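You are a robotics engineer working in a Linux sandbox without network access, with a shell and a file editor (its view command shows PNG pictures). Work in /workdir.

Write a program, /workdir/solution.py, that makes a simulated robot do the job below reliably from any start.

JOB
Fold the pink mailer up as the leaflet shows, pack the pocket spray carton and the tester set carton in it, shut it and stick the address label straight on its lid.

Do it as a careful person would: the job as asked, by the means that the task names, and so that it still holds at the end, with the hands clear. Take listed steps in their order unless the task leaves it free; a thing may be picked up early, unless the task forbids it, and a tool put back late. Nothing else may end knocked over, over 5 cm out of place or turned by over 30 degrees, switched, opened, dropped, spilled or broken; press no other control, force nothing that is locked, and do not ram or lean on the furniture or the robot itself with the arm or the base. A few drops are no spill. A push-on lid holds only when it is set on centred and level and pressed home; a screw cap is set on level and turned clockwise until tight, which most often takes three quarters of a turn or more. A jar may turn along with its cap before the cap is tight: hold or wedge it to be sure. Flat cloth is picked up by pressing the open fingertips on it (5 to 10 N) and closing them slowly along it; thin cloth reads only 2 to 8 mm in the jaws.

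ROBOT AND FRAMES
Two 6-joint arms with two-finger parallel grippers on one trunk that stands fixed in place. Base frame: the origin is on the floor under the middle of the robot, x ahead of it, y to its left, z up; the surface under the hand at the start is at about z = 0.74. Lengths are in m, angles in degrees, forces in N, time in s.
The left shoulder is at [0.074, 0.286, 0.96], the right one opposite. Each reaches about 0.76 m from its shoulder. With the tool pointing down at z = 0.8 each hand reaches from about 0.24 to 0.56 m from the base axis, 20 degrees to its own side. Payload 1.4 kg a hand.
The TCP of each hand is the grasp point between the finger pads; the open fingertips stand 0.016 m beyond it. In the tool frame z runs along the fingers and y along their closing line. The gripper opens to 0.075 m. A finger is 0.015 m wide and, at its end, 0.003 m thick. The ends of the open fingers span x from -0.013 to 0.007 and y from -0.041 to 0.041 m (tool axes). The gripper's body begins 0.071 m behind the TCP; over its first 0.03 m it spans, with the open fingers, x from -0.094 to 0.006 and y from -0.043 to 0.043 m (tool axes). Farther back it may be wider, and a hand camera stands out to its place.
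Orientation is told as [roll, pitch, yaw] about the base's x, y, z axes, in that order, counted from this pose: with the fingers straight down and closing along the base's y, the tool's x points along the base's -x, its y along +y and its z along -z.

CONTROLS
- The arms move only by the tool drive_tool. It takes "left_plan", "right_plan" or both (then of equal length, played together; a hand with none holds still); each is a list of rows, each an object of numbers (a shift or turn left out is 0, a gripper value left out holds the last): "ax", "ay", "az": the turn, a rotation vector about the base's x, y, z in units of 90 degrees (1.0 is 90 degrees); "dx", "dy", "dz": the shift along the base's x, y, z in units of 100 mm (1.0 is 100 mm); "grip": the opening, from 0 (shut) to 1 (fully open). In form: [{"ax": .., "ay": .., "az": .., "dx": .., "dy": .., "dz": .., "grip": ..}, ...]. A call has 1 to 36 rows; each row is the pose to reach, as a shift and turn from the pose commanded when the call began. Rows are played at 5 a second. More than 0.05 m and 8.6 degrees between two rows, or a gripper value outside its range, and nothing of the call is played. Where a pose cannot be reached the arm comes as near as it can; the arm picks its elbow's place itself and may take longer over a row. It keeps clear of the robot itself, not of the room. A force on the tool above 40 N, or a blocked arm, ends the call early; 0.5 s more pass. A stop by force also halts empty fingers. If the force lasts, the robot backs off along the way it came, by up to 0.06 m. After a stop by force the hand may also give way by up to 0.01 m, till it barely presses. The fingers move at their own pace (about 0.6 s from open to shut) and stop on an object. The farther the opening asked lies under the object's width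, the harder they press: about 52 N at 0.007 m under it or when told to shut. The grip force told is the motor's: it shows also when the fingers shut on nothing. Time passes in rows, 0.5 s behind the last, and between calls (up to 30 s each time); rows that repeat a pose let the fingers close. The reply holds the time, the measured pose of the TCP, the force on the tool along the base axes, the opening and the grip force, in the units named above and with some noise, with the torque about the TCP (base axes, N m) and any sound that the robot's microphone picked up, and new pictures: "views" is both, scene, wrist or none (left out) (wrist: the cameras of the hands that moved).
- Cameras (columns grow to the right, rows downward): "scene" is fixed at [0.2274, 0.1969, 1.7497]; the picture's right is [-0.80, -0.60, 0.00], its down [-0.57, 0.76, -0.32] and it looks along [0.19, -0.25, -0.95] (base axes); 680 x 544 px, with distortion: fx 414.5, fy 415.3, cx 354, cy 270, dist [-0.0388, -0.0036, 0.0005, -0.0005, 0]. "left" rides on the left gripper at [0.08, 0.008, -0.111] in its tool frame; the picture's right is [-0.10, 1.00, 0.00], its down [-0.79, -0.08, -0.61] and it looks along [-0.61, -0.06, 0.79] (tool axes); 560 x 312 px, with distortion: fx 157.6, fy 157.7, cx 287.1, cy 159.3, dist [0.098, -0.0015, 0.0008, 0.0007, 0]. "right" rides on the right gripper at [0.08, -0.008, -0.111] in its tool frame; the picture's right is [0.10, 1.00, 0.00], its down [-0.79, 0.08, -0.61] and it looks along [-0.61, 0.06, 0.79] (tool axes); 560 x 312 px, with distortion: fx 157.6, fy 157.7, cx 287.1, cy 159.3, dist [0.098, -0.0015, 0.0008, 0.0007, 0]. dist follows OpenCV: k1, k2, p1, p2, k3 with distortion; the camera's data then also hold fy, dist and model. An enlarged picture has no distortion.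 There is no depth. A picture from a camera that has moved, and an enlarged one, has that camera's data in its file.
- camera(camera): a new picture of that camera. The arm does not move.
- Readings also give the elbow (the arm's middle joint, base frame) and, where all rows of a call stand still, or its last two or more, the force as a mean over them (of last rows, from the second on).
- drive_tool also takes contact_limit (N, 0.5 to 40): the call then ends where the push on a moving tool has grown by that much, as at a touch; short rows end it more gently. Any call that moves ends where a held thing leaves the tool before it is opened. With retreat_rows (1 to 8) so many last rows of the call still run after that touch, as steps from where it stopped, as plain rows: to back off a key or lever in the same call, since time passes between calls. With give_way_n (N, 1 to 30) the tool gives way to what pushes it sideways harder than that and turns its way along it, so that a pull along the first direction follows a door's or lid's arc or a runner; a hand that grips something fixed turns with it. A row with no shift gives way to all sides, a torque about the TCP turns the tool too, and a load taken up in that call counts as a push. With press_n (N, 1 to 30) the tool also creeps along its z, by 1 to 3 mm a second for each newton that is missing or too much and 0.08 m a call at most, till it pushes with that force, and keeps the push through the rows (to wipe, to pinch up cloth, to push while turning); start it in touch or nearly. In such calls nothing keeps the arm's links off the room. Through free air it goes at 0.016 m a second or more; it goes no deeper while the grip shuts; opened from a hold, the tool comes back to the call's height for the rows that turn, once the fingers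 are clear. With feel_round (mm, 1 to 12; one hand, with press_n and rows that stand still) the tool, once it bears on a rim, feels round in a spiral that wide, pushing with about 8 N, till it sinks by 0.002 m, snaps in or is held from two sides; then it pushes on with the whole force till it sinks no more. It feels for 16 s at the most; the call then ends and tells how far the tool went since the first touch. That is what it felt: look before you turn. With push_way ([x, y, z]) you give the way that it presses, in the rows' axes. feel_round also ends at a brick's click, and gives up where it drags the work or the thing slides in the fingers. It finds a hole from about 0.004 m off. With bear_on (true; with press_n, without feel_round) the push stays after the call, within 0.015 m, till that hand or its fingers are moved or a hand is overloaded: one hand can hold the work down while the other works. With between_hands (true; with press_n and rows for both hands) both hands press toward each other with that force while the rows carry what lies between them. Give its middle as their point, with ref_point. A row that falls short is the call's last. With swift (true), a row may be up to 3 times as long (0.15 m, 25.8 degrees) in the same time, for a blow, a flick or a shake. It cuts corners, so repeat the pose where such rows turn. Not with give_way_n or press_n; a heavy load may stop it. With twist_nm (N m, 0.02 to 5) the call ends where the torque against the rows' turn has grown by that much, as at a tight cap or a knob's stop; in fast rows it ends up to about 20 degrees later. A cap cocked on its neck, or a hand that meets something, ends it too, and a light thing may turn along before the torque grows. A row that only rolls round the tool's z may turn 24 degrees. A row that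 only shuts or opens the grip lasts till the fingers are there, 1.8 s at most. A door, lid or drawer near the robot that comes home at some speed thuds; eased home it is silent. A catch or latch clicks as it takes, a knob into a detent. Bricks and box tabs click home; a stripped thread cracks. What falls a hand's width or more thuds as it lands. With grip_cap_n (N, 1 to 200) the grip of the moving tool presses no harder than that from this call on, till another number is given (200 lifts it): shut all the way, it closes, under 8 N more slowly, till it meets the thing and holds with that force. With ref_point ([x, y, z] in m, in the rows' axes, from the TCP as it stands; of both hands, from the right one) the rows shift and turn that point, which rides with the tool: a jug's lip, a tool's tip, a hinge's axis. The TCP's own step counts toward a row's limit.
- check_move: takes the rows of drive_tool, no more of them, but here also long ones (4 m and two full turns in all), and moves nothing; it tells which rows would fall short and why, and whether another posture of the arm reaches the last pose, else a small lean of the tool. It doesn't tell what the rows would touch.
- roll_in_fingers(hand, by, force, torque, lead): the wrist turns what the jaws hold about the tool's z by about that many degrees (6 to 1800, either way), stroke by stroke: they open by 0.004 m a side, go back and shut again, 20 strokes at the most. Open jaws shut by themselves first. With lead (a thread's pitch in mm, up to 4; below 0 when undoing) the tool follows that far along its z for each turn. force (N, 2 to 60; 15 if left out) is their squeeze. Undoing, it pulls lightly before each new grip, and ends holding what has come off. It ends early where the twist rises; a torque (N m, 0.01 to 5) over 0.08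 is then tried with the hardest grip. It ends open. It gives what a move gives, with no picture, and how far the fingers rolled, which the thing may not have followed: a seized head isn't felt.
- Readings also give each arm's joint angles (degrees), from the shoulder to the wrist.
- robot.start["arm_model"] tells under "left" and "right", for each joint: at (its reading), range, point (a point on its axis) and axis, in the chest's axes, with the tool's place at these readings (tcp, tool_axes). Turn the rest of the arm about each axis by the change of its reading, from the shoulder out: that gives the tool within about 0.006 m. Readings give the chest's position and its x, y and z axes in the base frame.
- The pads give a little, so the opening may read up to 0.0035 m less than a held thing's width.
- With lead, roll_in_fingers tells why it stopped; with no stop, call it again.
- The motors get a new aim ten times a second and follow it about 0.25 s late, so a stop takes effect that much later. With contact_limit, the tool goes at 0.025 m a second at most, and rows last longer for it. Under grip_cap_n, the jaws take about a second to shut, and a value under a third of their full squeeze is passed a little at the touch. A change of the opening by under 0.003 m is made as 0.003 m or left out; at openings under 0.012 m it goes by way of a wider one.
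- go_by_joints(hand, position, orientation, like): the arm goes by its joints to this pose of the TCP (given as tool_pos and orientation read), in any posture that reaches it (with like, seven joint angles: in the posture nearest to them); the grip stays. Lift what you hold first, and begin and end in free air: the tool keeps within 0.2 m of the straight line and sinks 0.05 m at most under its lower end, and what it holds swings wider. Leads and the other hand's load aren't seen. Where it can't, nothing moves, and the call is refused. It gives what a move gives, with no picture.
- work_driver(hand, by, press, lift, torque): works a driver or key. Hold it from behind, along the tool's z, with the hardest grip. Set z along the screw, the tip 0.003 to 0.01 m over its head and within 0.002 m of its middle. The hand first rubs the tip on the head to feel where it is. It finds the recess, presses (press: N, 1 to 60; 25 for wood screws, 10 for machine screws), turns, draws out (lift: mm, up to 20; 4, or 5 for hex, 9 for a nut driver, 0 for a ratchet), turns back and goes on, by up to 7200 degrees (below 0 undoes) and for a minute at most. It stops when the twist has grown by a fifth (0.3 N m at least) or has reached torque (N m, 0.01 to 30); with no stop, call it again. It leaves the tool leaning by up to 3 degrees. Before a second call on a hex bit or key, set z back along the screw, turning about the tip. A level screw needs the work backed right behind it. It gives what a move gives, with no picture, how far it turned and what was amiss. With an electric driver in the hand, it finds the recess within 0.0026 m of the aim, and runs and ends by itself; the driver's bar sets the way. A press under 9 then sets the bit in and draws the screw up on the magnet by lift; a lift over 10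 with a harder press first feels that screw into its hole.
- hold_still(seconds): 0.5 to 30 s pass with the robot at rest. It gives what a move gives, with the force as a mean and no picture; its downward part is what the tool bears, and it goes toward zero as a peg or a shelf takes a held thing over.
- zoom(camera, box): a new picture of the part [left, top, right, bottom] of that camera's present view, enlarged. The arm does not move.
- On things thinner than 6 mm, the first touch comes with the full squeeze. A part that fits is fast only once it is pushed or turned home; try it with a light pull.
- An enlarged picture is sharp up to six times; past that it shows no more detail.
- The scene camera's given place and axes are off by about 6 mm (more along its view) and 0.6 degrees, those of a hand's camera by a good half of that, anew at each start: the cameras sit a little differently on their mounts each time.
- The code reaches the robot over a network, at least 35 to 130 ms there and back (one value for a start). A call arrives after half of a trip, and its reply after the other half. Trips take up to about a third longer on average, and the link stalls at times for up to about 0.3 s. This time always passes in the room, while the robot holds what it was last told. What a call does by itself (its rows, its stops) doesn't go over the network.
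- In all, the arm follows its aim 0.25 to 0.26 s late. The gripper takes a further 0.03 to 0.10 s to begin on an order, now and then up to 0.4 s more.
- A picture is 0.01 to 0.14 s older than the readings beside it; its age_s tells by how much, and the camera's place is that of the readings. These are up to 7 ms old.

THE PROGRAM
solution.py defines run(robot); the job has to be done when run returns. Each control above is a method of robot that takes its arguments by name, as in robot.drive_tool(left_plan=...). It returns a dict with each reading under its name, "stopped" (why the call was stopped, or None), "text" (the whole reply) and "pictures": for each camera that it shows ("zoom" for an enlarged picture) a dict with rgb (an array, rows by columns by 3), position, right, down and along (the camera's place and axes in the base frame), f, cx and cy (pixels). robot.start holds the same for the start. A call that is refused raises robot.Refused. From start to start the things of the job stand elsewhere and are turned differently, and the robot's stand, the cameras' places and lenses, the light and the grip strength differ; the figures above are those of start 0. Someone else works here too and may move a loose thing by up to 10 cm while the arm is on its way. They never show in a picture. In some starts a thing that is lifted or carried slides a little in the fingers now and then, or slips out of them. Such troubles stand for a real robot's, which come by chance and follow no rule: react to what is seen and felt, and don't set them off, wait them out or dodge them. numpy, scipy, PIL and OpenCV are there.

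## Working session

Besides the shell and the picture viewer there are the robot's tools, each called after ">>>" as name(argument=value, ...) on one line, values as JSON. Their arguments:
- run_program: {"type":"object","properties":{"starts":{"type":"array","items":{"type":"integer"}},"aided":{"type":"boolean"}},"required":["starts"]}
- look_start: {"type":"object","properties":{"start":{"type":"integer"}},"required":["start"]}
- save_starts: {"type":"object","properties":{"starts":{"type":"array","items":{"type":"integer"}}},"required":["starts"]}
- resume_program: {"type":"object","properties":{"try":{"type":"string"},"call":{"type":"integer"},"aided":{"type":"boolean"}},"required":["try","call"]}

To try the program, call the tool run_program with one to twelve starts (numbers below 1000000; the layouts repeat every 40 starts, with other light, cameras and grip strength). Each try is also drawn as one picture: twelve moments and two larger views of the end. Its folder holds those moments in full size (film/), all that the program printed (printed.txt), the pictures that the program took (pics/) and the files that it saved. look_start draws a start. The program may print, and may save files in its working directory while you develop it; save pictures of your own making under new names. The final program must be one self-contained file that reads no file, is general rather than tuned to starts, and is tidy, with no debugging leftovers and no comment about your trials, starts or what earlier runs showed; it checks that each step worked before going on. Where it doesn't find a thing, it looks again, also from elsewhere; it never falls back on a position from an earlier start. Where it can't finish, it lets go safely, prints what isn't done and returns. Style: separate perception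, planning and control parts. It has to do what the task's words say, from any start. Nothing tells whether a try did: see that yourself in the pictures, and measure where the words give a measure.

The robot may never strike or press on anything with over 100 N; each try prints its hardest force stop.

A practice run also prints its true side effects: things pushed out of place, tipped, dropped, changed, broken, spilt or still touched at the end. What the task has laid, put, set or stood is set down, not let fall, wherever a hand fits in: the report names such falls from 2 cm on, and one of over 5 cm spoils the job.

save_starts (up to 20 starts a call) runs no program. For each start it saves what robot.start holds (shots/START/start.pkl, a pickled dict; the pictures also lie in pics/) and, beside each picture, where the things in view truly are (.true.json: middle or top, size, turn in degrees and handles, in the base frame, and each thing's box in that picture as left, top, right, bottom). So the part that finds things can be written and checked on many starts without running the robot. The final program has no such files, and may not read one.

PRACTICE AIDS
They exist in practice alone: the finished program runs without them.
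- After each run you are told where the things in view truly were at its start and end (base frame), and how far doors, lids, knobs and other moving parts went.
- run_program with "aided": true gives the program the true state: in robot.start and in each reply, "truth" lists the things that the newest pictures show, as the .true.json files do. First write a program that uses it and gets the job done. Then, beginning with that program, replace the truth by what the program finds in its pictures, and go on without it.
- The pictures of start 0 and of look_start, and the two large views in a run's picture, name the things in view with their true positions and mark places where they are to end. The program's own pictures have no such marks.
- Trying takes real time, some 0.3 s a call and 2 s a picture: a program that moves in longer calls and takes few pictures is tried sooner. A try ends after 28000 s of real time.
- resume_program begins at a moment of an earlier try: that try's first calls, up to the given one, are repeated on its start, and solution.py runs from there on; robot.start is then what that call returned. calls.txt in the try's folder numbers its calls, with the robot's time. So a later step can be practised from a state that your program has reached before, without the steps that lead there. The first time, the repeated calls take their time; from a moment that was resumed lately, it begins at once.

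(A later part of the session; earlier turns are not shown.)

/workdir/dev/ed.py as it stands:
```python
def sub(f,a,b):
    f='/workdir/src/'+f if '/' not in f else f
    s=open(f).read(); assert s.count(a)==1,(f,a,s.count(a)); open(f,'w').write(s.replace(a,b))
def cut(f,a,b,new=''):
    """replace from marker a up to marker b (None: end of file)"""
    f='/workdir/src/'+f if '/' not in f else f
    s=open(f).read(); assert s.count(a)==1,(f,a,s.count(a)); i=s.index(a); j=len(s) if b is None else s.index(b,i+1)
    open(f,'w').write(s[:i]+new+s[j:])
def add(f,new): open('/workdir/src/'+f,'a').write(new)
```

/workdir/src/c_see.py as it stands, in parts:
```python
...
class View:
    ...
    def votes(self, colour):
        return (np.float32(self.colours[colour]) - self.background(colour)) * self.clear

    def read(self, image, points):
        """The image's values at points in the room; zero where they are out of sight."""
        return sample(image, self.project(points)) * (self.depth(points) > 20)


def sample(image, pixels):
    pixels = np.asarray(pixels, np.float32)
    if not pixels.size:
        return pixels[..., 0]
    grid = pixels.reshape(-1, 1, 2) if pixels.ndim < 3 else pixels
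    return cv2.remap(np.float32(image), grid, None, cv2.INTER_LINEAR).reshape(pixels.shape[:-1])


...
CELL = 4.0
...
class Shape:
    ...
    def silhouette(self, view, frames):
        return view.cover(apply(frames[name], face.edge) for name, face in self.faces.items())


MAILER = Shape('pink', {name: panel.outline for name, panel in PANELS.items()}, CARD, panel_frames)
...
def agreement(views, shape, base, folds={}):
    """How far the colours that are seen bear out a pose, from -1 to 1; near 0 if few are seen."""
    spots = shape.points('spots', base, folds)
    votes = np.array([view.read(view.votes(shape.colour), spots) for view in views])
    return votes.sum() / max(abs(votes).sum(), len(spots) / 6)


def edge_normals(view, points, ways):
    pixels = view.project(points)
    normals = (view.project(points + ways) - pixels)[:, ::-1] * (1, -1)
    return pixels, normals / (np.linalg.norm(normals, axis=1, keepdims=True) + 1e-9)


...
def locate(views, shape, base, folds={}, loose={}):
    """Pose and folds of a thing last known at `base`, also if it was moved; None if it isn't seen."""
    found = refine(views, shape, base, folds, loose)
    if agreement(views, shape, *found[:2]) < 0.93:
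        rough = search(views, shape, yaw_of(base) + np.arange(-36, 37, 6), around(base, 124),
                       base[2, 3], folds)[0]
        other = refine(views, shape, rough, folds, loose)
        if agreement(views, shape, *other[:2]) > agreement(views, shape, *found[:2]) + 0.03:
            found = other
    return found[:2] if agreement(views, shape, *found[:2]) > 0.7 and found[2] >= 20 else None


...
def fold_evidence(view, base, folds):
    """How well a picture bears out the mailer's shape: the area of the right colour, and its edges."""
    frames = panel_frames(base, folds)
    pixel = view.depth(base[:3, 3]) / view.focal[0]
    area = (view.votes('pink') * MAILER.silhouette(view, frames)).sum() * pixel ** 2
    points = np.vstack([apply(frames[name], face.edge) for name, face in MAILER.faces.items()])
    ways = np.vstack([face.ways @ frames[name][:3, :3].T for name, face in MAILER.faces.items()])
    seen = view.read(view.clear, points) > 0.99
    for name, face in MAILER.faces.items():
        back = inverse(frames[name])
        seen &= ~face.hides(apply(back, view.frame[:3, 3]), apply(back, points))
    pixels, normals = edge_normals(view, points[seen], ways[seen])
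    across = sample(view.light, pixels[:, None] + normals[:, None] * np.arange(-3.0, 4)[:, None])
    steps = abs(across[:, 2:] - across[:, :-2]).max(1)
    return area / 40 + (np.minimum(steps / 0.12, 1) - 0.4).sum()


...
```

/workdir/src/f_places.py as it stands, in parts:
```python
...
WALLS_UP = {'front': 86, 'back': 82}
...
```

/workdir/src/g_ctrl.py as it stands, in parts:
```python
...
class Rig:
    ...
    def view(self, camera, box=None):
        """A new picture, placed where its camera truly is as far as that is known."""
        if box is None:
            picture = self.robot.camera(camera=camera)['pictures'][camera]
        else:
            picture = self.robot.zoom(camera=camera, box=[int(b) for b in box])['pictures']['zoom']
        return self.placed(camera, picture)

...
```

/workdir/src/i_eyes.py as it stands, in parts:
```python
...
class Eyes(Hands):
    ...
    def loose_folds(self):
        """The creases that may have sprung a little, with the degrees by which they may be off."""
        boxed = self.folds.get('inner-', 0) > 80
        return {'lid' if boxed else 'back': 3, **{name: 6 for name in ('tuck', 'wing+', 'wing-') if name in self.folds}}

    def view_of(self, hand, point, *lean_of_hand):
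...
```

View /tmp/m.png

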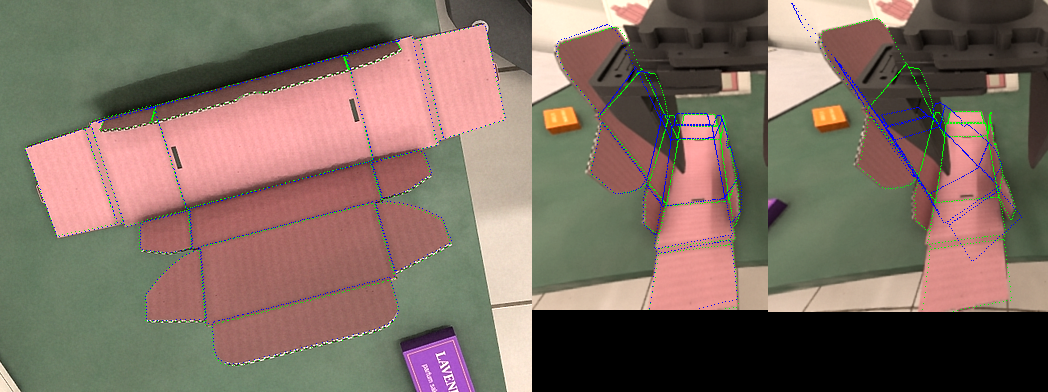

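```bash
cd /workdir; sed -n '288,306p' runs/086_start2/calls.txt | awk '{printf "%s:%s:%s ", $1,$2,substr($4,1,2)}'; echo; grep -h "held thing" runs/08*/log.txt | grep -o "^[A-Za-z_ ]*\|row [0-9]* ([a-z]* hand): the held" | paste -s | cut -c1-700; cat dev/vb2.py; cat > /tmp/p.py <<'E'
exec(open('/workdir/dev/ed.py').read())
sub('c_see.py',"""    across = sample(view.light,""","""    once = np.unique(np.round(pixels * pixel / CELL), axis=0, return_index=True)[1]
    pixels, normals = pixels[once], normals[once]
    across = sample(view.light,""")
sub('c_see.py',"""    area = (view.votes('pink') * MAILER.silhouette(view, frames)).sum() * pixel ** 2
""","""    area = explained([view], MAILER, base, folds) * pixel ** 2
""")
sub('c_see.py',"def edge_normals(",'''def explained(views, shape, base, folds):
    """The pixels of the thing's colour that a pose accounts for, less those of others that it covers."""
    return sum((view.votes(shape.colour) * shape.silhouette(view, shape.frames(base, folds))).sum() for view in views)


def edge_normals(''')
sub('c_see.py',"""        if agreement(views, shape, *other[:2]) > agreement(views, shape, *found[:2]) + 0.03:
""","""        if explained(views, shape, *other[:2]) > 1.03 * explained(views, shape, *found[:2]):
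""")
sub('i_eyes.py',"""        boxed = self.folds.get('inner-', 0) > 80
        return {'lid' if boxed else 'back': 3, **{name: 6 for name in ('tuck', 'wing+', 'wing-') if name in self.folds}}
""","""        if self.folds.get('inner-', 0) > 80:
            return {'lid': 3, **{name: 6 for name in ('tuck', 'wing+', 'wing-') if name in self.folds}}
        return {name: 3 for name in WALLS_UP if name in self.folds}
""")
E
python /tmp/p.py
```

```text
288:650.1:ca 289:650.4:ch 290:652.2:dr 291:654.7:dr 292:656.0:dr 293:658.8:dr 294:660.2:dr 295:668.0:dr 296:669.8:dr 297:671.5:dr 298:673.1:dr 299:674.9:dr 300:676.0:dr 301:677.4:dr 302:679.1:dr 303:679.4:ch 304:682.3:dr 305:682.4:ca 306:683.6:ca 
FAIL shut_lid r	row 12 (right hand): the held	FAIL put_aside spray	row 3 (left hand): the held	FAIL pack spray	row 5 (left hand): the held	FAIL put_aside tester	row 4 (left hand): the held	FAIL roll_side_wall r	row 4 (right hand): the held
exec(open('/workdir/dev/vb.py').read())
from multiprocessing import Pool
import sys
def held_folds(d, rng):
    f = {}
    for k, a in d['folds'].items():
        if abs(a) < 15 and k not in ('lid',): continue
        if k[:3] in ('top', 'inn', 'out') or 'ear' in k: f[k] = 90 if a > 70 else a
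        elif k == 'front': f[k] = 86
        else: f[k] = a + rng.normal() * (3 if k == 'back' else 1 if k == 'lid' else 4)
    return f
def loose_of(f):
    return {k: s for k, s in {'back': 3, 'lid': 2, 'tuck': 6, 'wing+': 6, 'wing-': 6}.items() if k in f and (k != 'lid' or 'back' in f)}
def trial(i):
    v, d = V[i]; rng = np.random.default_rng(i); out = []
    for rep in range(2):
        b = d['base'] @ flat_shift(rng.normal(size=3) * (5, 5, 2)); f = held_folds(d, rng)
        r = refine([v], MAILER, b, f, loose_of(f)); e = inverse(d['base']) @ r[0]
        out.append((e[0, 3], e[1, 3], yaw_of(e), r[1].get('back', 0) - d['folds'].get('back', 0), r[1].get('lid', 0) - d['folds'].get('lid', 0), agreement([v], MAILER, *r[:2])))
    return out
def bench(tag, show=False):
    with Pool(2) as p: R = np.array(p.map(trial, range(len(V))))
    a = abs(R.reshape(-1, 6)); print(tag, 'rms', np.sqrt((a[:, :5] ** 2).mean(0)).round(2).tolist(), 'p95', np.percentile(a[:, :5], 95, 0), 'spread', abs(R[:, 0] - R[:, 1])[:, :5].mean(0).round(2).tolist(), 'n>6:', (a[:, :2].max(1) > 6).sum())
    if show:
        for (v, d), r in zip(V, R):
            if abs(r[:, :2]).max() > 6 or abs(r[:, 2]).max() > 2.5 or r[:, 5].min() < .9: print(d['name'], v.hand, d['tag'][:2], r[0], r[1])
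```

```bash
cd /workdir && wc -l -c src/*.py dev/*.py && ls runs | tail -5
```

```text
   193   6281 src/a_base.py
   155   7128 src/b_arm.py
   512  24848 src/c_see.py
   116   5186 src/e_plan.py
   347  16854 src/f_moves.py
   247  13103 src/f_places.py
   230  10320 src/g_ctrl.py
   105   4316 src/h_job.py
   187   9021 src/i_eyes.py
   380  16522 src/j_steps.py
    14    559 src/k_run.py
    35   2376 dev/dry.py
    25   1679 dev/e1.py
    18   1433 dev/e2.py
     9    506 dev/ed.py
     3    153 dev/env.py
   198  13123 dev/harness.py
     8    277 dev/lay.py
     9    508 dev/lg.py
    97   5475 dev/lib0.py
    10    604 dev/mk.py
    12    583 dev/mont.py
    33   1864 dev/off.py
    20   1028 dev/rect.py
    23   1713 dev/state.py
    20   1644 dev/vb.py
    26   1575 dev/vb2.py
     3    149 dev/x1.py
    11    979 dev/x2.py
    24   1215 dev/x3.py
     5    264 dev/x4.py
     5    241 dev/x5.py
    27   1824 dev/x6.py
    32   1803 dev/x7.py
  3139 155154 total
086_start3
086_start4
087_start0
088_start0
089_start0
```

```bash
cd /workdir && cat src/j_steps.py src/k_run.py
```

```text
# ============================================================== control: the steps

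DRAG_FORCE = 13
CARTON_GRIP = 20
DOUBLE_WALL = 9


class Handling(Eyes):
    """Taking hold of the mailer and the cartons and moving them about."""

    def __init__(self, robot):
        super().__init__(robot)
        self.berth = None

    def strayed(self):
        """Whether the mailer has left the place that it was brought to."""
        return apart(self.base, self.berth) > 30

    def hold(self, hand, place):
        """Pinch the mailer at one of the GRIPS or press on its base, unless the hand does so already."""
        if self.holds.get(hand, [None])[0] == place:
            return

        def way():
            return pinch_way(hand, place, self.folds) if place in GRIPS else hold_down_way(hand)

        self.park(OTHER[hand])
        stops = self.approach_mailer(hand, way)
        self.holds[hand] = place, (way()[0].tool - way()[1].tool)[:3, 3]
        self.go(hand, *stops)
        if place in GRIPS:
            self.require_card(hand)
            if self.strayed():
                self.slide(hand, [self.berth])

    def slide(self, hand, path):
        """Take the pinched mailer through these poses."""
        aim = self.rig[hand].aim
        held = inverse(self.base) @ aim.tool
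        self.go(hand, Stop(), *(Stop(base @ held, speed=80) for base in path), Stop(push=aim.push))
        self.base = self.berth = path[-1]
        self.require_card(hand)

    def require_card(self, hand):
        require(0.6 < self.rig[hand].gap < 5, 'the fingers missed the card')

    def route(self, stage, mover):
        """The path to a better place for a stage, with cartons cleared off it; None if this one will do."""
        self.check_cartons()
        for _ in range(4):
            goal = stage.best_place(self.table, self.places)
            here, there = stage.rating(np.array([self.base, goal]), self.table, self.places)
            stays = here < there + 2.5 or apart(self.base, goal) < 15
            path = self.base[None] if stays else plan_slide(mover, self.base, goal, self.table, self.places)
            swept = np.vstack([stage.swept(path[-1:]), mover.swept(path)])
            blocking = [name for name in CARTONS if name in self.places
                        and in_the_way(name, self.places[name], swept)]
            if not blocking:
                break
            self.insist(self.put_aside, blocking[0], swept)
        return path if len(path) > 1 else None

    def drag(self, path):
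        """Press both hands on the flat blank and draw it along as much of a path as they can."""
        tools, pressed = plan_drag(path, self.table, self.obstacles()), UP * -DRAG_FORCE
        for hand in HANDS:
            self.travel(hand, Stop(pose(UP * 35) @ tools[hand][0], 0))
        landings, pulls = {}, {}
        for hand in HANDS:
            down, steps = Stop(tools[hand][0], speed=LANDING), np.diff(tools[hand][:, :3, 3], axis=0)
            drags = steps / np.maximum(np.linalg.norm(steps, axis=1, keepdims=True), 3) * DRAG_FORCE / 2
            landings[hand] = [down.moved(UP * 16, speed=80), down, down.but(push=pressed)]
            pulls[hand] = [Stop(tool, push=pressed + drag, speed=70) for tool, drag in zip(tools[hand][1:], drags)]
        self.move(landings)
        self.move({hand: pulls[hand] + [Stop(push=pressed)] for hand in HANDS}, in_step=True)
        self.base = path[len(tools['left']) - 1]
        self.move({hand: [Stop(self.rig[hand].tool), Stop(pose(UP * 40) @ self.rig[hand].tool)] for hand in HANDS})

    def lay_out_blank(self):
        stage, mover = wall_stage(), Stage(LID_LEFT, {}, {}, np.array([(0, 41, 0)]) + BASE_CORNERS / 2)
        for _ in range(8):
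            self.find_blank()
            path = self.route(stage, mover)
            if path is None:
                self.berth = self.base
                return
            self.drag(path)
        raise Failure('the blank does not follow the hands')

    def bring(self, stage, hand, place):
        """Pinch the mailer and slide it to where there is room for a stage."""
        mover = Stage(stage.facing, self.folds, {hand: pinch_way(hand, place, self.folds)[-1:]})
        path = self.route(stage, mover)
        self.berth = self.base
        self.hold(hand, place)
        if path is not None:
            self.slide(hand, path[1:])

    def carton_room(self, name):
        return Room('left', hand_balls(CARTONS[name][1] + 20), self.obstacles(name) + mailer_blocks(self.base, self.folds))

    def draw_nearer(self, name):
        """Press on a carton that cannot be gripped where it lies, and slide it to a better place."""
        top = apply(self.places[name], UP * CARTONS[name][2])
        shift, rotation = plan_nudge(self.carton_room(name), self.table, top)
        pull = unit(shift)
        above, down, pressed = press_on(top, rotation, 7)
        self.travel('left', above.moved(UP * 15))
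        self.go('left', above, down, pressed, pressed.moved(shift, push=pressed.push + pull * 3, speed=50),
                Stop(push=pressed.push))
        self.places[name] = pose(shift) @ self.places[name]
        self.back_off('left', UP * 40)

    def has_carton(self, name):
        return abs(self.rig['left'].gap - CARTONS[name][1]) < 6

    def pick_up(self, name, goal_of):
        """Lift a carton by a grip that suits its goal. Gives the tool in its axes, and the goal."""
        def plan():
            return plan_carry(self.carton_room(name), name, self.places[name], goal_of())

        def way():
            ease, held, _ = plan()
            require(ease >= 0, f'the {name} carton cannot be reached')
            grip = Stop(held, CARTONS[name][1] + 20, speed=50)
            return [grip.moved(UP * 35), grip]

        for _ in range(4):
            if plan()[0] < 0:
                self.draw_nearer(name)
                self.look_at(name)
        grip, = self.approach('left', lambda: self.look_at(name), way, (SHAPES[name], self.places[name], {}))
        self.go('left', grip)
        self.go('left', Stop(gap=0, rest=1.2), grip_cap_n=CARTON_GRIP)
        self.go('left', grip.moved(UP * 25, gap=0))
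        return plan()[1:]

    @contextmanager
    def carrying(self, name, held):
        """The moves inside take a lifted carton to its goal, where it is let go; or else it is put back."""
        arm, origin = self.rig['left'], self.places.pop(name)
        arm.cargo = carton_balls(name, held)
        try:
            require(self.has_carton(name), f'the {name} carton slipped from the fingers')
            yield
        except Failure:
            self.places[name] = origin
            if self.has_carton(name):
                above, low = setting_way(origin, held, 25)
                self.travel('left', above)
                self.go('left', low)
            raise
        finally:
            arm.cargo = NO_BALLS
            self.go('left', Stop(gap=CARTONS[name][1] + 5, rest=0.6), grip_cap_n=FULL_GRIP)
            self.back_off('left', (arm.tool @ inverse(held))[:3, 2] * 80)

    def set_down(self, name, low):
        require(self.has_carton(name), f'the {name} carton slipped from the fingers')
        self.go('left', low)

    def put_aside(self, name, swept):
        self.park('right')
        self.look_at(name)
        spot = plan_parking(self.carton_room(name), name, self.table, self.places, swept)
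        held, goal = self.pick_up(name, lambda: spot)
        with self.carrying(name, held):
            above, low = setting_way(pose(UP * 1.5) @ goal, held, 25)
            self.travel('left', above)
            self.set_down(name, low)
            self.places[name] = goal
        self.look_at(name)
        self.park('left')


class Job(Handling):
    """The steps of the leaflet. Each looks at what it has done and fails if that is not right."""

    def __init__(self, robot):
        super().__init__(robot)
        self.label_grip = None

    def raise_back_wall(self):
        flat = self.folds.get('back', 0) < 10
        self.hold('right', 'base')
        if flat and self.strayed():
            self.lay_out_blank()
            self.hold('right', 'base')
        self.look('left')
        with self.folding('scene', ['back'], WALLS_UP['back'], range(0, 125, 4)):
            if flat:
                pinch, swing = prise_way()
                self.work('left', pinch)
                self.require_card('left')
                self.play('left', swing + back_wall_way())
            else:
                self.work('left', back_wall_way())
        require(self.folds['back'] > 70, 'the back wall does not stand')

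    def get_under_front_wall(self, under):
        """The left hand tilts the mailer by its lid for the right one, and then holds it down."""
        self.hold('left', 'lid')
        self.look('right')
        self.travel('right', under[0].placed(self.base))
        tilt, standing = tilt_way(self.folds), self.folds['back']
        self.play('left', tilt)
        self.play('right', under[1:])
        self.play('left', tilt[-2:-1])
        self.let_go('left')
        self.folds['back'] = standing - 14
        self.work('left', hold_down_way('left'))
        self.folds['back'] = standing - 4
        self.holds['left'] = 'base', UP * 14

    def raise_front_wall(self):
        under, bend = front_wall_way()
        with self.folding('scene', ['front'], WALLS_UP['front'], range(0, 125, 4)):
            if self.folds.get('front', 0) < 25:
                self.get_under_front_wall(under)
            else:
                self.hold('left', 'base')
                self.work('right', under)
            self.play('right', bend)
        require(self.folds['front'] > 72, 'the front wall does not stand')

    def fold_ear(self, hand, wall):
        ear = f'{wall} ear{MARK[hand]}'
        self.hold(OTHER[hand], 'lid' if (hand, wall) == ('right', 'back') else 'front')
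        self.look(hand)
        with self.folding(hand, [ear], 90, range(0, 125, 5)):
            self.work(hand, ear_way(hand, wall))
        require(self.folds[ear] > 65, f'a {wall} ear does not stay in')

    def scoop_side_flap(self, hand):
        """The other hand lifts the mailer, so that this one gets under the flap."""
        holder, (way, lifts) = OTHER[hand], scoop_way(hand)
        held = self.rig[holder].aim
        loose = held.but(push=(0, 0, 0), speed=80)
        self.travel(hand, way[0].placed(self.base))
        self.go(holder, loose, loose.moved(UP * lifts[0]))
        self.play(hand, way[1:2])
        self.move({holder: [loose.moved(UP * lift, speed=200) for lift in lifts[2:]],
                   hand: [stop.placed(self.base).but(speed=200) for stop in way[2:]]}, in_step=True)
        self.go(holder, loose.but(speed=LANDING), held)
        self.require_card(holder)

    def seat_tab(self, hand):
        """Lean on the inner wall, then free the outer one: the pad drags the tab into its slot."""
        holder, arm = OTHER[hand], self.rig[hand]
        outward = self.base[:3, 0] * -SIDE[hand]
        held, leaning = self.rig[holder].aim, Stop(arm.tool, push=outward * 7.5 + arm.tool[:3, 2] * 6 - UP * 5)
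        self.move({hand: [leaning], holder: [Stop(push=outward * -4 - UP * 12)]})
        self.go(hand, leaning.moved(outward * 4 - UP * 2, gap=15, rest=0.8))
        self.move({hand: [Stop(arm.tool)], holder: [held]})
        self.go(hand, Stop(gap=24, rest=0.4))
        self.back_off(hand, arm.tool[:3, 2] * -75)

    def roll_side_wall(self, hand):
        flap = [name + MARK[hand] for name in ('outer', 'top', 'inner')]
        self.hold(OTHER[hand], 'lid' if hand == 'right' else 'front')
        self.look(hand)
        self.rig.heard = ''
        curled = self.folds.get(flap[0], 0) > 20
        *roll, squeeze = roll_way(hand, curled)
        with self.folding(hand, flap, 90, (0, 25, 50, 90)):
            if curled:
                self.work(hand, roll)
            else:
                self.scoop_side_flap(hand)
                self.play(hand, roll)
            self.play(hand, [squeeze])
            if self.rig[hand].gap > DOUBLE_WALL:
                self.play(hand, [*roll[-2:], squeeze])
            self.seat_tab(hand)
        require(self.folds[flap[0]] > 80, 'a side wall does not stay up')
        self.folds.update(side_folded(hand))

    def lock_side_wall(self, hand):
        if 'click' not in self.rig.heard:
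            self.hold(OTHER[hand], 'lid' if hand == 'right' else 'front')
            self.look(hand)
            self.work(hand, click_way(hand))
        require('click' in self.rig.heard, 'a side wall does not lock')
        self.park(hand)

    def pack(self, name):
        self.park('right')
        self.look('left')
        self.look_at(name)
        if not in_tray(name, self.places[name], self.base):
            held, goal = self.pick_up(name, lambda: packed_place(name, self.base))
            goal = inverse(self.base) @ goal
            with self.carrying(name, held):
                self.set_down(name, *self.approach_mailer('left', lambda: setting_way(goal, held, 70), True))
                self.places[name] = self.base @ pose(goal[:3, 3] * (1, 1, 0) + UP * RESTING_HEIGHT[name])
            self.look_at(name)
        require(in_tray(name, self.places[name], self.base), f'the {name} carton is not in the mailer')
        del self.places[name]

    def fold_wing(self, hand):
        wing = 'wing' + MARK[hand]
        self.hold(OTHER[hand], 'tuck')
        self.look(hand)
        with self.folding(hand, [wing], 100, range(0, 135, 5), 130):
            self.work(hand, wing_way(hand))
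        require(self.folds[wing] > 85, 'a wing does not stay in')
        self.park(hand)

    def fold_tuck(self, hand):
        self.hold(hand, 'tuck')
        with self.folding(hand, ['tuck'], 42, range(0, 95, 5), 170):
            self.play(hand, tuck_way(hand))
            del self.holds[hand]
        require(self.folds['tuck'] > 25, 'the tuck flap does not stay bent')

    def shut_lid(self, hand):
        way = self.approach_mailer(hand, lambda: lid_way(hand, self.folds))
        with self.folding(hand, ['lid'], 90, range(0, 95, 5), 50):
            self.go(hand, *way, grip_cap_n=10)
            self.go(hand, Stop(), grip_cap_n=FULL_GRIP)
            self.folds.update(SHUT)
        if self.folds['lid'] < 66:
            self.folds.update({'tuck': 55, 'wing+': 100, 'wing-': 100})
        require(self.folds['lid'] > 84, 'the lid does not stay shut')
        self.park(hand)

    def take_label(self):
        grip = self.label_grip
        self.look('right')
        self.go('right', *self.approach(
            'right', lambda: self.look_at('label'), lambda: grip.take_way() + grip.peel_way()))

    def lay_label(self):
        arm, way = self.rig['right'], [stop.placed(LABEL_SPOT) for stop in self.label_grip.lay_way()]
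        arm.cargo = self.label_grip.label_balls()
        self.go('right', *self.approach_mailer('right', lambda: way, True))
        arm.cargo = NO_BALLS

    def press_label(self):
        self.go('right', *self.approach('right', self.look_at_lid, smooth_way))
        label = self.look_at_lid()[1]
        require(on_lid(inverse(self.base) @ label), 'the label does not lie straight on the lid')

    def get_ready(self):
        self.insist(self.calibrate, HIGH_LOOKS)
        self.find_things()
        self.insist(self.lay_out_blank)
        self.insist(self.calibrate, CLOSE_LOOKS)

    def fold_walls(self):
        self.insist(self.raise_back_wall)
        self.insist(self.raise_front_wall)

    def fold_sides(self):
        for hand in ('right', 'left'):
            self.insist(self.bring, side_stage(hand), OTHER[hand], 'front')
            self.insist(self.fold_ear, hand, 'front')
            self.insist(self.fold_ear, hand, 'back')
            self.insist(self.roll_side_wall, hand)
            self.insist(self.lock_side_wall, hand)
        self.folds.update(TRAY)

    def pack_cartons(self):
        for name in CARTONS:
            self.insist(self.pack, name, tries=4)

    def shut(self):
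        hand, self.label_grip = plan_finish(self.table, self.places['label'])
        self.insist(self.bring, lid_stage(hand, self.label_grip), OTHER[hand], 'tuck')
        self.insist(self.fold_wing, hand)
        self.insist(self.fold_wing, OTHER[hand])
        self.insist(self.fold_tuck, hand)
        self.insist(self.shut_lid, hand)

    def label(self):
        self.insist(self.take_label)
        self.insist(self.lay_label, tries=1)
        self.insist(self.press_label, tries=2)


def run(robot):
    job = Job(robot)
    to_do = {'laying out the blank': job.get_ready, 'raising the front and back walls': job.fold_walls,
             'folding the side walls': job.fold_sides, 'packing the cartons': job.pack_cartons,
             'shutting the lid': job.shut, 'sticking on the label': job.label}
    try:
        for name in list(to_do):
            to_do[name]()
            del to_do[name]
    except (Failure, robot.Refused) as trouble:
        print(f'Stopped because {trouble}. Not done: {", ".join(to_do)}.')
    job.stand_clear()
```

```bash
cd /workdir && cat src/g_ctrl.py src/h_job.py src/i_eyes.py
```

```text
# ============================================================== control

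ROWS_PER_SECOND = 5
ROWS_PER_CALL = 36
JOINT_STIFFNESS = vec(80, 80, 80, 10, 10, 10)
JOINT_FRICTION = vec(0.3, 0.5, 0.35, 0.25, 0.15, 0.08)
UNSEEN_GIVE = 0.1
MOST_GIVE = 15
MOST_LAG = 102
TURN_SPEED = 36
SHORTFALL = 0.035
NO_BALLS = np.zeros((0, 4))


def missed_by(text):
    return max(map(float, re.findall(r'short by ([\d.]+) m', text)), default=0)


class Arm:
    """One arm: what its motors read, what it was told, and how far both are from the truth."""

    def __init__(self, hand):
        self.hand = hand
        self.offsets = np.zeros(6)
        self.mount = np.zeros(6)
        self.sag = np.zeros(6)
        self.cargo = NO_BALLS
        self.reading = self.gap = self.command = self.aim = None

    def balls(self, gap):
        """The balls in tool axes that fill the hand and what it carries."""
        return np.vstack([hand_balls(gap), self.cargo])

    def update(self, reply):
        hand = self.hand
        angles = Rotation.from_euler('xyz', reply[hand + '_orientation'], degrees=True)
        self.reading = pose(vec(*reply[hand + '_tool_pos']) * 1000, angles.as_matrix() @ DOWN)
        self.gap = reply[hand + '_finger_gap'] * 1000

    def relax(self):
        """Take the measured pose as the commanded one, as the robot does after a stop."""
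        self.command = self.reading
        self.aim = Stop(self.tool, self.aim.gap if self.aim else min(self.gap, FULL_GAP))

    def recalibrate(self, offsets, mount):
        self.offsets, self.mount = offsets, mount
        self.aim = Stop(self.shifted(self.command, offsets - self.sag), self.aim.gap)

    def learn_sag(self, rate=0.6):
        """In free air, what the joints lag behind their aim is made up for from now on."""
        if joint_room(self.hand, self.reading) > 2:
            self.sag = np.clip(self.sag + rate * self.give, -2, 2)

    def shifted(self, tool, offsets):
        joints = joints_for(self.hand, tool)
        return tool_pose(self.hand, joints + offsets) @ inverse(tool_pose(self.hand, joints)) @ tool

    @property
    def give(self):
        """How far the joints lie behind their command because of a load."""
        return joints_for(self.hand, self.command) - joints_for(self.hand, self.reading) - self.sag

    @property
    def tool(self):
        return self.shifted(self.reading, self.offsets - UNSEEN_GIVE * self.give)

    @property
    def tip(self):
        return apply(self.tool, TIP)

    @property
    def lag(self):
        """How far the fingertips are from where they were sent."""
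        return apply(self.aim.tool, TIP) - self.tip

    @property
    def load(self):
        """The force that the fingertips exert, from how far the soft joints give way."""
        torques = JOINT_STIFFNESS * np.radians(self.give)
        slopes = tip_slopes(self.hand, joints_for(self.hand, self.reading)) / JOINT_FRICTION
        return np.linalg.lstsq(slopes.T, torques / JOINT_FRICTION, rcond=None)[0]

    def push_for(self, shift):
        """The added force that moves the fingertips by `shift` under an unchanged load."""
        slopes = tip_slopes(self.hand, joints_for(self.hand, self.reading))
        return np.linalg.solve(slopes / JOINT_STIFFNESS @ slopes.T, shift / 1000)

    def command_for(self, stop):
        joints, give = joints_for(self.hand, stop.tool), 0
        if stop.push.any():
            slopes = tip_slopes(self.hand, joints)
            give = np.degrees(stop.push @ slopes / JOINT_STIFFNESS) * (1 + UNSEEN_GIVE)
            lag = 1000 * np.linalg.norm(slopes @ np.radians(give))
            give /= max(1, np.linalg.norm(give) / MOST_GIVE, lag / MOST_LAG)
        return self.shifted(stop.tool, nearest_in_range(self.hand, joints + give + self.sag - self.offsets) - joints)

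    def legs(self, stops, least=None):
        """For each stop, the stops that lead there, one for each row and no fewer than `least` says."""
        here, legs = self.aim, []
        for stop, fewest in zip(stops, least or [1] * len(stops)):
            rows = []
            there = stop.but(tool=here.tool if stop.tool is None else stop.tool,
                             gap=here.gap if stop.gap is None else stop.gap)
            start, end = apply(here.tool, TIP), apply(there.tool, TIP)
            swing = turn_of(there.tool[:3, :3] @ here.tool[:3, :3].T)
            first, last = self.command_for(here), self.command_for(there)
            count = int(np.ceil(max(
                ROWS_PER_SECOND * np.linalg.norm(end - start) / there.speed,
                ROWS_PER_SECOND * np.linalg.norm(swing) / TURN_SPEED,
                np.linalg.norm(there.push - here.push) / 3,
                np.linalg.norm((last - first)[:3, 3]) / 42,
                np.linalg.norm(turn_of(last[:3, :3] @ first[:3, :3].T)) / 7.8, fewest) - 0.01))
            for part in np.arange(1, count + 1) / count:
                rows.append(Stop(
                    tip_at(start + (end - start) * part, turn(swing * part) @ here.tool[:3, :3]),
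                    here.gap + (there.gap - here.gap) * part,
                    here.push + (there.push - here.push) * part))
            legs.append(rows + rows[-1:] * round(there.rest * ROWS_PER_SECOND))
            here = there
        return legs

    def plan(self, rows):
        """The rows as drive_tool takes them."""
        keys = ('dx', 'dy', 'dz', 'ax', 'ay', 'az', 'grip')
        plan, swing = [], vec(0, 0, 0)
        for row in rows:
            command = self.command_for(row)
            before, swing = swing, turn_of(command[:3, :3] @ self.command[:3, :3].T)
            if np.linalg.norm(swing - before) > 180:
                swing = swing - 360 * unit(swing)
            values = *(command - self.command)[:3, 3] / 100, *swing / 90, np.clip(row.gap / FULL_GAP, 0, 1)
            plan.append(dict(zip(keys, map(float, values))))
        return plan


class Rig:
    """Both arms and the cameras, in true millimetres."""

    def __init__(self, robot):
        self.robot = robot
        self.arms = {hand: Arm(hand) for hand in HANDS}
        self.scene_place = vec(*robot.start['pictures']['scene']['position']) * 1000
        self.scene_error = np.eye(4)
        self.gains = {camera: white_balance(picture['rgb'])
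                      for camera, picture in robot.start['pictures'].items()}
        self.heard = ''
        self.take(robot.start)
        for arm in self.arms.values():
            arm.relax()

    def __getitem__(self, hand):
        return self.arms[hand]

    def take(self, reply):
        for hand, arm in self.arms.items():
            if hand + '_tool_pos' in reply:
                arm.update(reply)
        self.heard += reply['text']
        return reply

    def move(self, ways, in_step=False, resumes=6, **options):
        """Play each hand's stops, `in_step` stop by stop; False if that was cut short."""
        least = None
        if in_step:
            least = [max(map(len, pair)) for pair in zip(*(self[hand].legs(ways[hand]) for hand in HANDS))]
        rows = {hand: sum(self[hand].legs(stops, least), []) for hand, stops in ways.items()}
        count = max(map(len, rows.values()))
        rows = {hand: way + way[-1:] * (count - len(way)) for hand, way in rows.items()}
        for first in range(0, count, ROWS_PER_CALL):
            plans = {hand + '_plan': self[hand].plan(way[first:first + ROWS_PER_CALL])
                     for hand, way in rows.items()}
            try:
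                reply = self.take(self.robot.drive_tool(**plans, **options))
            except self.robot.Refused:
                return False
            text, stopped = reply['text'], reply['stopped']
            cut = re.search(r'(?:stopped in|the arm can:) row (\d+)', stopped or text)
            played = min(count, first + (int(cut[1]) if cut else ROWS_PER_CALL))
            for hand, way in rows.items():
                self[hand].aim, self[hand].command = way[played - 1], self[hand].command_for(way[played - 1])
            if cut or stopped:
                rest = {hand: rows.get(hand, [])[played:] or [arm.aim] for hand, arm in self.arms.items()}
                for hand, arm in self.arms.items():
                    if stopped or hand + ' hand out of reach' in text:
                        arm.relax()
                short = missed_by(text)
                if not stopped and played == count:
                    return short < SHORTFALL
                harmless = 'held thing left' in stopped if stopped else short < SHORTFALL
                return harmless and resumes > 0 and self.move(rest, resumes=resumes - 1, **options)
        return True

    def would_miss(self, hand, stops):
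        """By how many metres the robot would keep the hand from these stops."""
        picked = stops[::-(len(stops) // ROWS_PER_CALL + 1)][::-1]
        try:
            text = self.robot.check_move(**{hand + '_plan': self[hand].plan(picked)})['text']
        except self.robot.Refused:
            return 0.001
        return max(0.001, missed_by(text)) if 'fall short' in text else 0

    def view(self, camera, box=None):
        """A new picture, placed where its camera truly is as far as that is known."""
        if box is None:
            picture = self.robot.camera(camera=camera)['pictures'][camera]
        else:
            picture = self.robot.zoom(camera=camera, box=[int(b) for b in box])['pictures']['zoom']
        return self.placed(camera, picture)

    def placed(self, camera, picture):
        view = View(picture, self.gains[camera])
        if camera == 'scene':
            view.frame = self.scene_error @ view.told
        else:
            arm = self[camera]
            view.hand, view.reading, view.gap = camera, arm.reading, arm.gap
            view.frame = camera_place(view, arm.tool, arm.mount)
        for hand, arm in self.arms.items():
            view.hide_behind(*whole_arm_balls(hand, arm.tool, arm.balls(arm.gap)))
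        return view

    def place_again(self, view):
        """Put an earlier picture where the newest calibration says that it was taken."""
        if view.hand:
            arm = self[view.hand]
            view.frame = camera_place(view, arm.shifted(view.reading, arm.offsets), arm.mount)
        else:
            view.frame = self.scene_error @ view.told


# ============================================================== control: the job

FULL_GRIP = 200


class Hands:
    """Moves of the two hands about the mailer and the other things."""

    def __init__(self, robot):
        self.rig = Rig(robot)
        self.base = None
        self.folds = {}
        self.table = None
        self.places = {}
        self.holds = {}

    def move(self, ways, **options):
        require(self.rig.move(ways, **options), 'a hand was stopped on its way')

    def go(self, hand, *stops, **options):
        self.move({hand: list(stops)}, **options)

    def obstacles(self, *left_out):
        blocks = [thing_block(name, place) for name, place in self.places.items() if name not in left_out]
        return blocks + [self.table] * (self.table is not None)

    def room(self, hand, gap=FULL_GAP):
        other = self.rig[OTHER[hand]]
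        blocks = [TABLE_TOP, *self.obstacles()]
        if self.base is not None:
            blocks += mailer_blocks(self.base, self.folds)
        return Room(hand, self.rig[hand].balls(gap), blocks, arm_balls(
            other.hand, other.aim.tool[None], np.vstack([GUARD_BALL, hand_balls(other.gap)])),
            self.table if len(self.rig[hand].cargo) else None)

    def travel(self, hand, goal):
        """Through free air to a stop."""
        arm = self.rig[hand]
        gap = arm.aim.gap if goal.gap is None or len(arm.cargo) else goal.gap
        room = self.room(hand, max(gap, arm.gap))
        best = np.inf, None
        for path in plan_travel(room, arm.aim.tool, goal.tool)[:6]:
            gaps = np.interp(range(len(path)), (len(path) * 0.3, len(path) * 0.7), (arm.aim.gap, gap))
            way = [Stop(tool, opening, speed=190) for tool, opening in zip(path, gaps)] + [Stop(goal.tool, gap)]
            best = min(best, (self.rig.would_miss(hand, way), way), key=lambda option: option[0])
            if best[0] == 0:
                break
        require(best[0] < SHORTFALL, f'the {hand} hand cannot get where it is needed')
        self.go(hand, *best[1])
        arm.learn_sag()

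    def park(self, *hands):
        for hand in hands:
            self.let_go(hand)
            goal = plan_rest(hand, self.rig.scene_place)
            if np.linalg.norm((self.rig[hand].aim.tool - goal)[:3, 3]) > 5:
                self.travel(hand, Stop(goal))

    def play(self, hand, way, **options):
        self.go(hand, *(stop.placed(self.base) for stop in way), **options)

    def work(self, hand, way, **options):
        """Go to the start of a way that is given in the mailer's axes and follow it."""
        self.travel(hand, way[0].placed(self.base))
        self.play(hand, way[1:], **options)

    def back_off(self, hand, shift):
        """Ease the push, then draw back."""
        here = Stop(self.rig[hand].tool)
        self.go(hand, here, here.moved(shift))

    def let_go(self, hand):
        """Free the mailer from a hand that pinches it or presses on it."""
        if hand in self.holds:
            place, way_back = self.holds.pop(hand)
            here = Stop(self.rig[hand].tool)
            self.go(hand, here, *[here.but(gap=44, rest=0.4)] * (place in GRIPS),
                    here.moved(self.base[:3, :3] @ way_back, speed=100))

    def stand_clear(self):
        """Take the load off both hands, free them and park them."""
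        for hand in HANDS:
            arm = self.rig[hand]
            arm.cargo = NO_BALLS
            with suppress(Failure):
                self.go(hand, Stop(arm.tool), grip_cap_n=FULL_GRIP)
                pinches = arm.aim.gap < arm.gap - 0.5
                if hand not in self.holds and (pinches or self.room(hand).clearances(arm.tool[None]).min() < 5):
                    self.go(hand, Stop(gap=min(arm.gap + 14, FULL_GAP), rest=0.4))
                    self.back_off(hand, UP * 15 - arm.tool[:3, 2] * 50)
        for hand in HANDS * 2:
            with suppress(Failure):
                self.park(hand)

    def insist(self, step, *details, tries=3):
        """Do a step, which checks its own result, until it has worked."""
        for attempt in range(1, tries + 1):
            try:
                return step(*details)
            except Failure:
                if attempt == tries:
                    raise
                self.stand_clear()


# ============================================================== control: looking

FINGERTIP_BOX = (200, 100, 380, 200)
HIGH_LOOKS = [(170, 0, 10, 0), (70, 15, 10, -60)]
CLOSE_LOOKS = [(50, 0, 10, 0), (50, 45, 10, 0), (60, 15, 25, 20), (60, 10, 0, -70), (110, 10, 5, 0)]
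SEARCH_SPOTS = [(480, 60), (480, 300), (330, 330), (600, 200)]


class Eyes(Hands):
    """Looking for things, and finding out how far the robot is from what it reads."""

    def __init__(self, robot):
        super().__init__(robot)
        self.survey = Survey(self.rig)
        self.overviews = [self.rig.placed(*entry) for entry in robot.start['pictures'].items()]

    def look_from(self, hand, spot, height, inward, forward, yaw):
        rotation = lean(hand, inward, forward, yaw)
        tool = tip_at(spot + UP * height - rotation[:, 2] * (1, 1, 0) * 40, rotation)
        self.travel(hand, Stop(within_reach(hand, tool), FULL_GAP))
        return self.rig.view(hand)

    def find(self, shape, yaws, views, hands, height=TABLE, least=0.5):
        """Search the whole table in these pictures, then with the hands' cameras until the thing is there."""
        for hand, (x, y) in [(None, (0, 0))] + [(hand, spot) for spot in SEARCH_SPOTS for hand in hands]:
            if hand:
                views = [self.look_from(hand, vec(x, SIDE[hand] * y, TABLE), 200, 0, 12, 0)]
                self.park(hand)
            rough, score = search(views, shape, yaws, height=height) if views else (None, 0)
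            if score > least:
                return refine(views, shape, rough)[0]
        raise Failure(f'the {shape.colour} thing is nowhere to be seen')

    def overview(self):
        """The scene camera's picture with both hands out of the way."""
        self.park(*HANDS)
        self.overviews.append(self.rig.view('scene'))
        return self.overviews[-1]

    def find_blank(self):
        self.base = self.find(MAILER, range(0, 360, 6), [self.overview()], HANDS)

    def calibrate(self, looks):
        """Picture the flat blank from the scene camera and from several poses of each hand."""
        survey, rough = self.survey, looks is HIGH_LOOKS
        self.find_blank()
        survey.blank_lies_at(self.base)
        rim = MAILER.points('outline', self.base, {})
        survey.add_picture(self.rig.view('scene', self.overviews[-1].box_round(rim)), True)
        for hand in HANDS:
            used = 0
            for k, look in enumerate(looks):
                view = self.look_from(hand, apply(survey.blank, (0, 20, 0)), *look)
                used += survey.add_picture(view, rough)
                if rough:
                    self.overviews.append(view)
                elif k % 3 == 0:
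                    survey.add_fingertips(self.rig.view(hand, FINGERTIP_BOX))
                survey.settle()
            self.park(hand)
            require(used >= len(looks) / 2, f'the {hand} camera does not make out the blank')
        self.base, after = survey.blank, locate([self.overview()], MAILER, survey.blank)
        if after and apart(after[0], self.base) > 8:
            survey.forget_placing()
            raise Failure('the blank was moved')

    def find_thing(self, name, views):
        if name == 'label':
            self.places[name] = self.find(SHAPES[name], range(-180, 0, 9), views, ['right'], TABLE + FEEDER[2], 0.72)
        else:
            self.places[name] = self.find(SHAPES[name], range(0, 180, 9), views, ['left'])

    def find_things(self):
        for view in self.overviews:
            self.rig.place_again(view)
        for name in SHAPES:
            self.find_thing(name, self.overviews)
        self.look_at('label')
        self.table = Table(self.overviews, self.obstacles() + mailer_blocks(self.base, {}))

    def loose_folds(self):
        """The creases that may have sprung a little, with the degrees by which they may be off."""
        if self.folds.get('inner-', 0) > 80:
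            return {'lid': 3, **{name: 6 for name in ('tuck', 'wing+', 'wing-') if name in self.folds}}
        return {name: 3 for name in WALLS_UP if name in self.folds}

    def view_of(self, hand, point, *lean_of_hand):
        self.let_go(hand)
        self.travel(hand, Stop(plan_look(self.room(hand), point, *lean_of_hand), FULL_GAP))
        return self.rig.view(hand)

    def mailer_view(self, camera, height=20):
        middle, crosswise = self.base[:3, 3] + UP * height, abs(self.base[0, 0])
        if camera == 'left' and crosswise > 0.7 and 'right' not in self.holds:
            return self.view_of(camera, middle + (-110, -40, 0), 5)
        if camera in HANDS:
            return self.view_of(camera, middle + (-55 * crosswise, SIDE[camera] * 50, 0), 35)
        surroundings = apply(self.base, np.c_[arc((0, 0), 250, 0, 330, 12), np.zeros(12)])
        return self.rig.view('scene', self.overview().box_round(surroundings))

    def spot_mailer(self, views):
        found = locate(views, MAILER, self.base, self.folds, self.loose_folds())
        if found:
            self.base, self.folds = found
        return bool(found)

    def look(self, hand):
        """Find the mailer anew with this hand's camera, if need be with the scene camera's help."""
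        if not self.spot_mailer([self.mailer_view(hand)]):
            self.park(hand)
            views = [self.rig.view('scene'), self.look_from(hand, self.base[:3, 3], 300, 20, 12, 0)]
            require(self.spot_mailer(views) and self.spot_mailer([self.mailer_view(hand)]),
                    'the mailer is not where it was')
        return MAILER, self.base, self.folds

    def measure(self, camera, creases, angles, height):
        view = self.mailer_view(camera, height)
        self.base, self.folds = fit_fold(view, self.base, self.folds, self.loose_folds(), creases, angles)

    @contextmanager
    def folding(self, camera, creases, aim, angles, height=20):
        """Whether the moves inside go well or not, the creases that they bend are measured afterwards."""
        try:
            yield
        except Failure:
            self.stand_clear()
        self.folds = {**self.folds, **dict.fromkeys(creases, aim)}
        self.measure(camera, creases, angles, height)

    def look_at(self, name):
        """Find a carton or the label anew from close by; search the table if it is gone."""
        hand, shape = 'right' if name == 'label' else 'left', SHAPES[name]
        for attempt in range(4):
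            place = self.places[name]
            view = self.view_of(hand, place[:3, 3], 10 * attempt)
            view.clear &= 1 - view.cover([apply(panel_frames(self.base, self.folds)['front'], PANELS['front'].outline)])
            found = locate([view], shape, place)
            if found:
                self.places[name] = found[0]
                if apart(found[0], place) < 40:
                    return shape, found[0], {}
            else:
                self.find_thing(name, [self.overview()] * (attempt % 2 == 0))
        raise Failure(f'the {name} cannot be made out')

    def check_cartons(self):
        """Look again at those of the waiting cartons that seem to have been moved."""
        waiting = [name for name in CARTONS if name in self.places]
        views = [self.rig.view('scene')] if waiting else []
        for name in waiting:
            if agreement(views, SHAPES[name], self.places[name]) < -0.2:
                self.look_at(name)
                self.park('left')

    def look_at_lid(self):
        """Find the label that lies on the shut mailer, and the mailer under it."""
        for inward in (0, 25):
            meant = self.base @ LABEL_SPOT
            views = [self.view_of('right', meant[:3, 3], inward)]
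            found = locate(views, SHAPES['label'], meant)
            if found:
                bases = self.base, found[0] @ inverse(LABEL_SPOT)
                self.base = max((refine(views, MAILER, base, self.folds) for base in bases),
                                key=lambda fit: fit[2])[0]
                return SHAPES['label'], found[0], {}
        raise Failure('the label is not seen on the lid')

    def approach(self, hand, sight, way_of, seen=None):
        """Go to the start of a way that is given in a thing's axes, and give the rest of it.

        `sight` looks at the thing, unless it was just `seen`, and again if it seems moved on arrival."""
        before = None
        for _ in range(4):
            shape, place, folds = seen or sight()
            way = [stop.placed(place) for stop in way_of()]
            self.travel(hand, way[0])
            confirmed = before is not None and apart(before, place) < 6
            if confirmed or not was_moved([self.rig.view(hand)], shape, place, folds):
                return way[1:]
            before, seen = place, None
        raise Failure('a thing does not lie still')

    def approach_mailer(self, hand, way_of, looked=False):
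        seen = (MAILER, self.base, self.folds) if looked else None
        return self.approach(hand, lambda: self.look(hand), way_of, seen)
```

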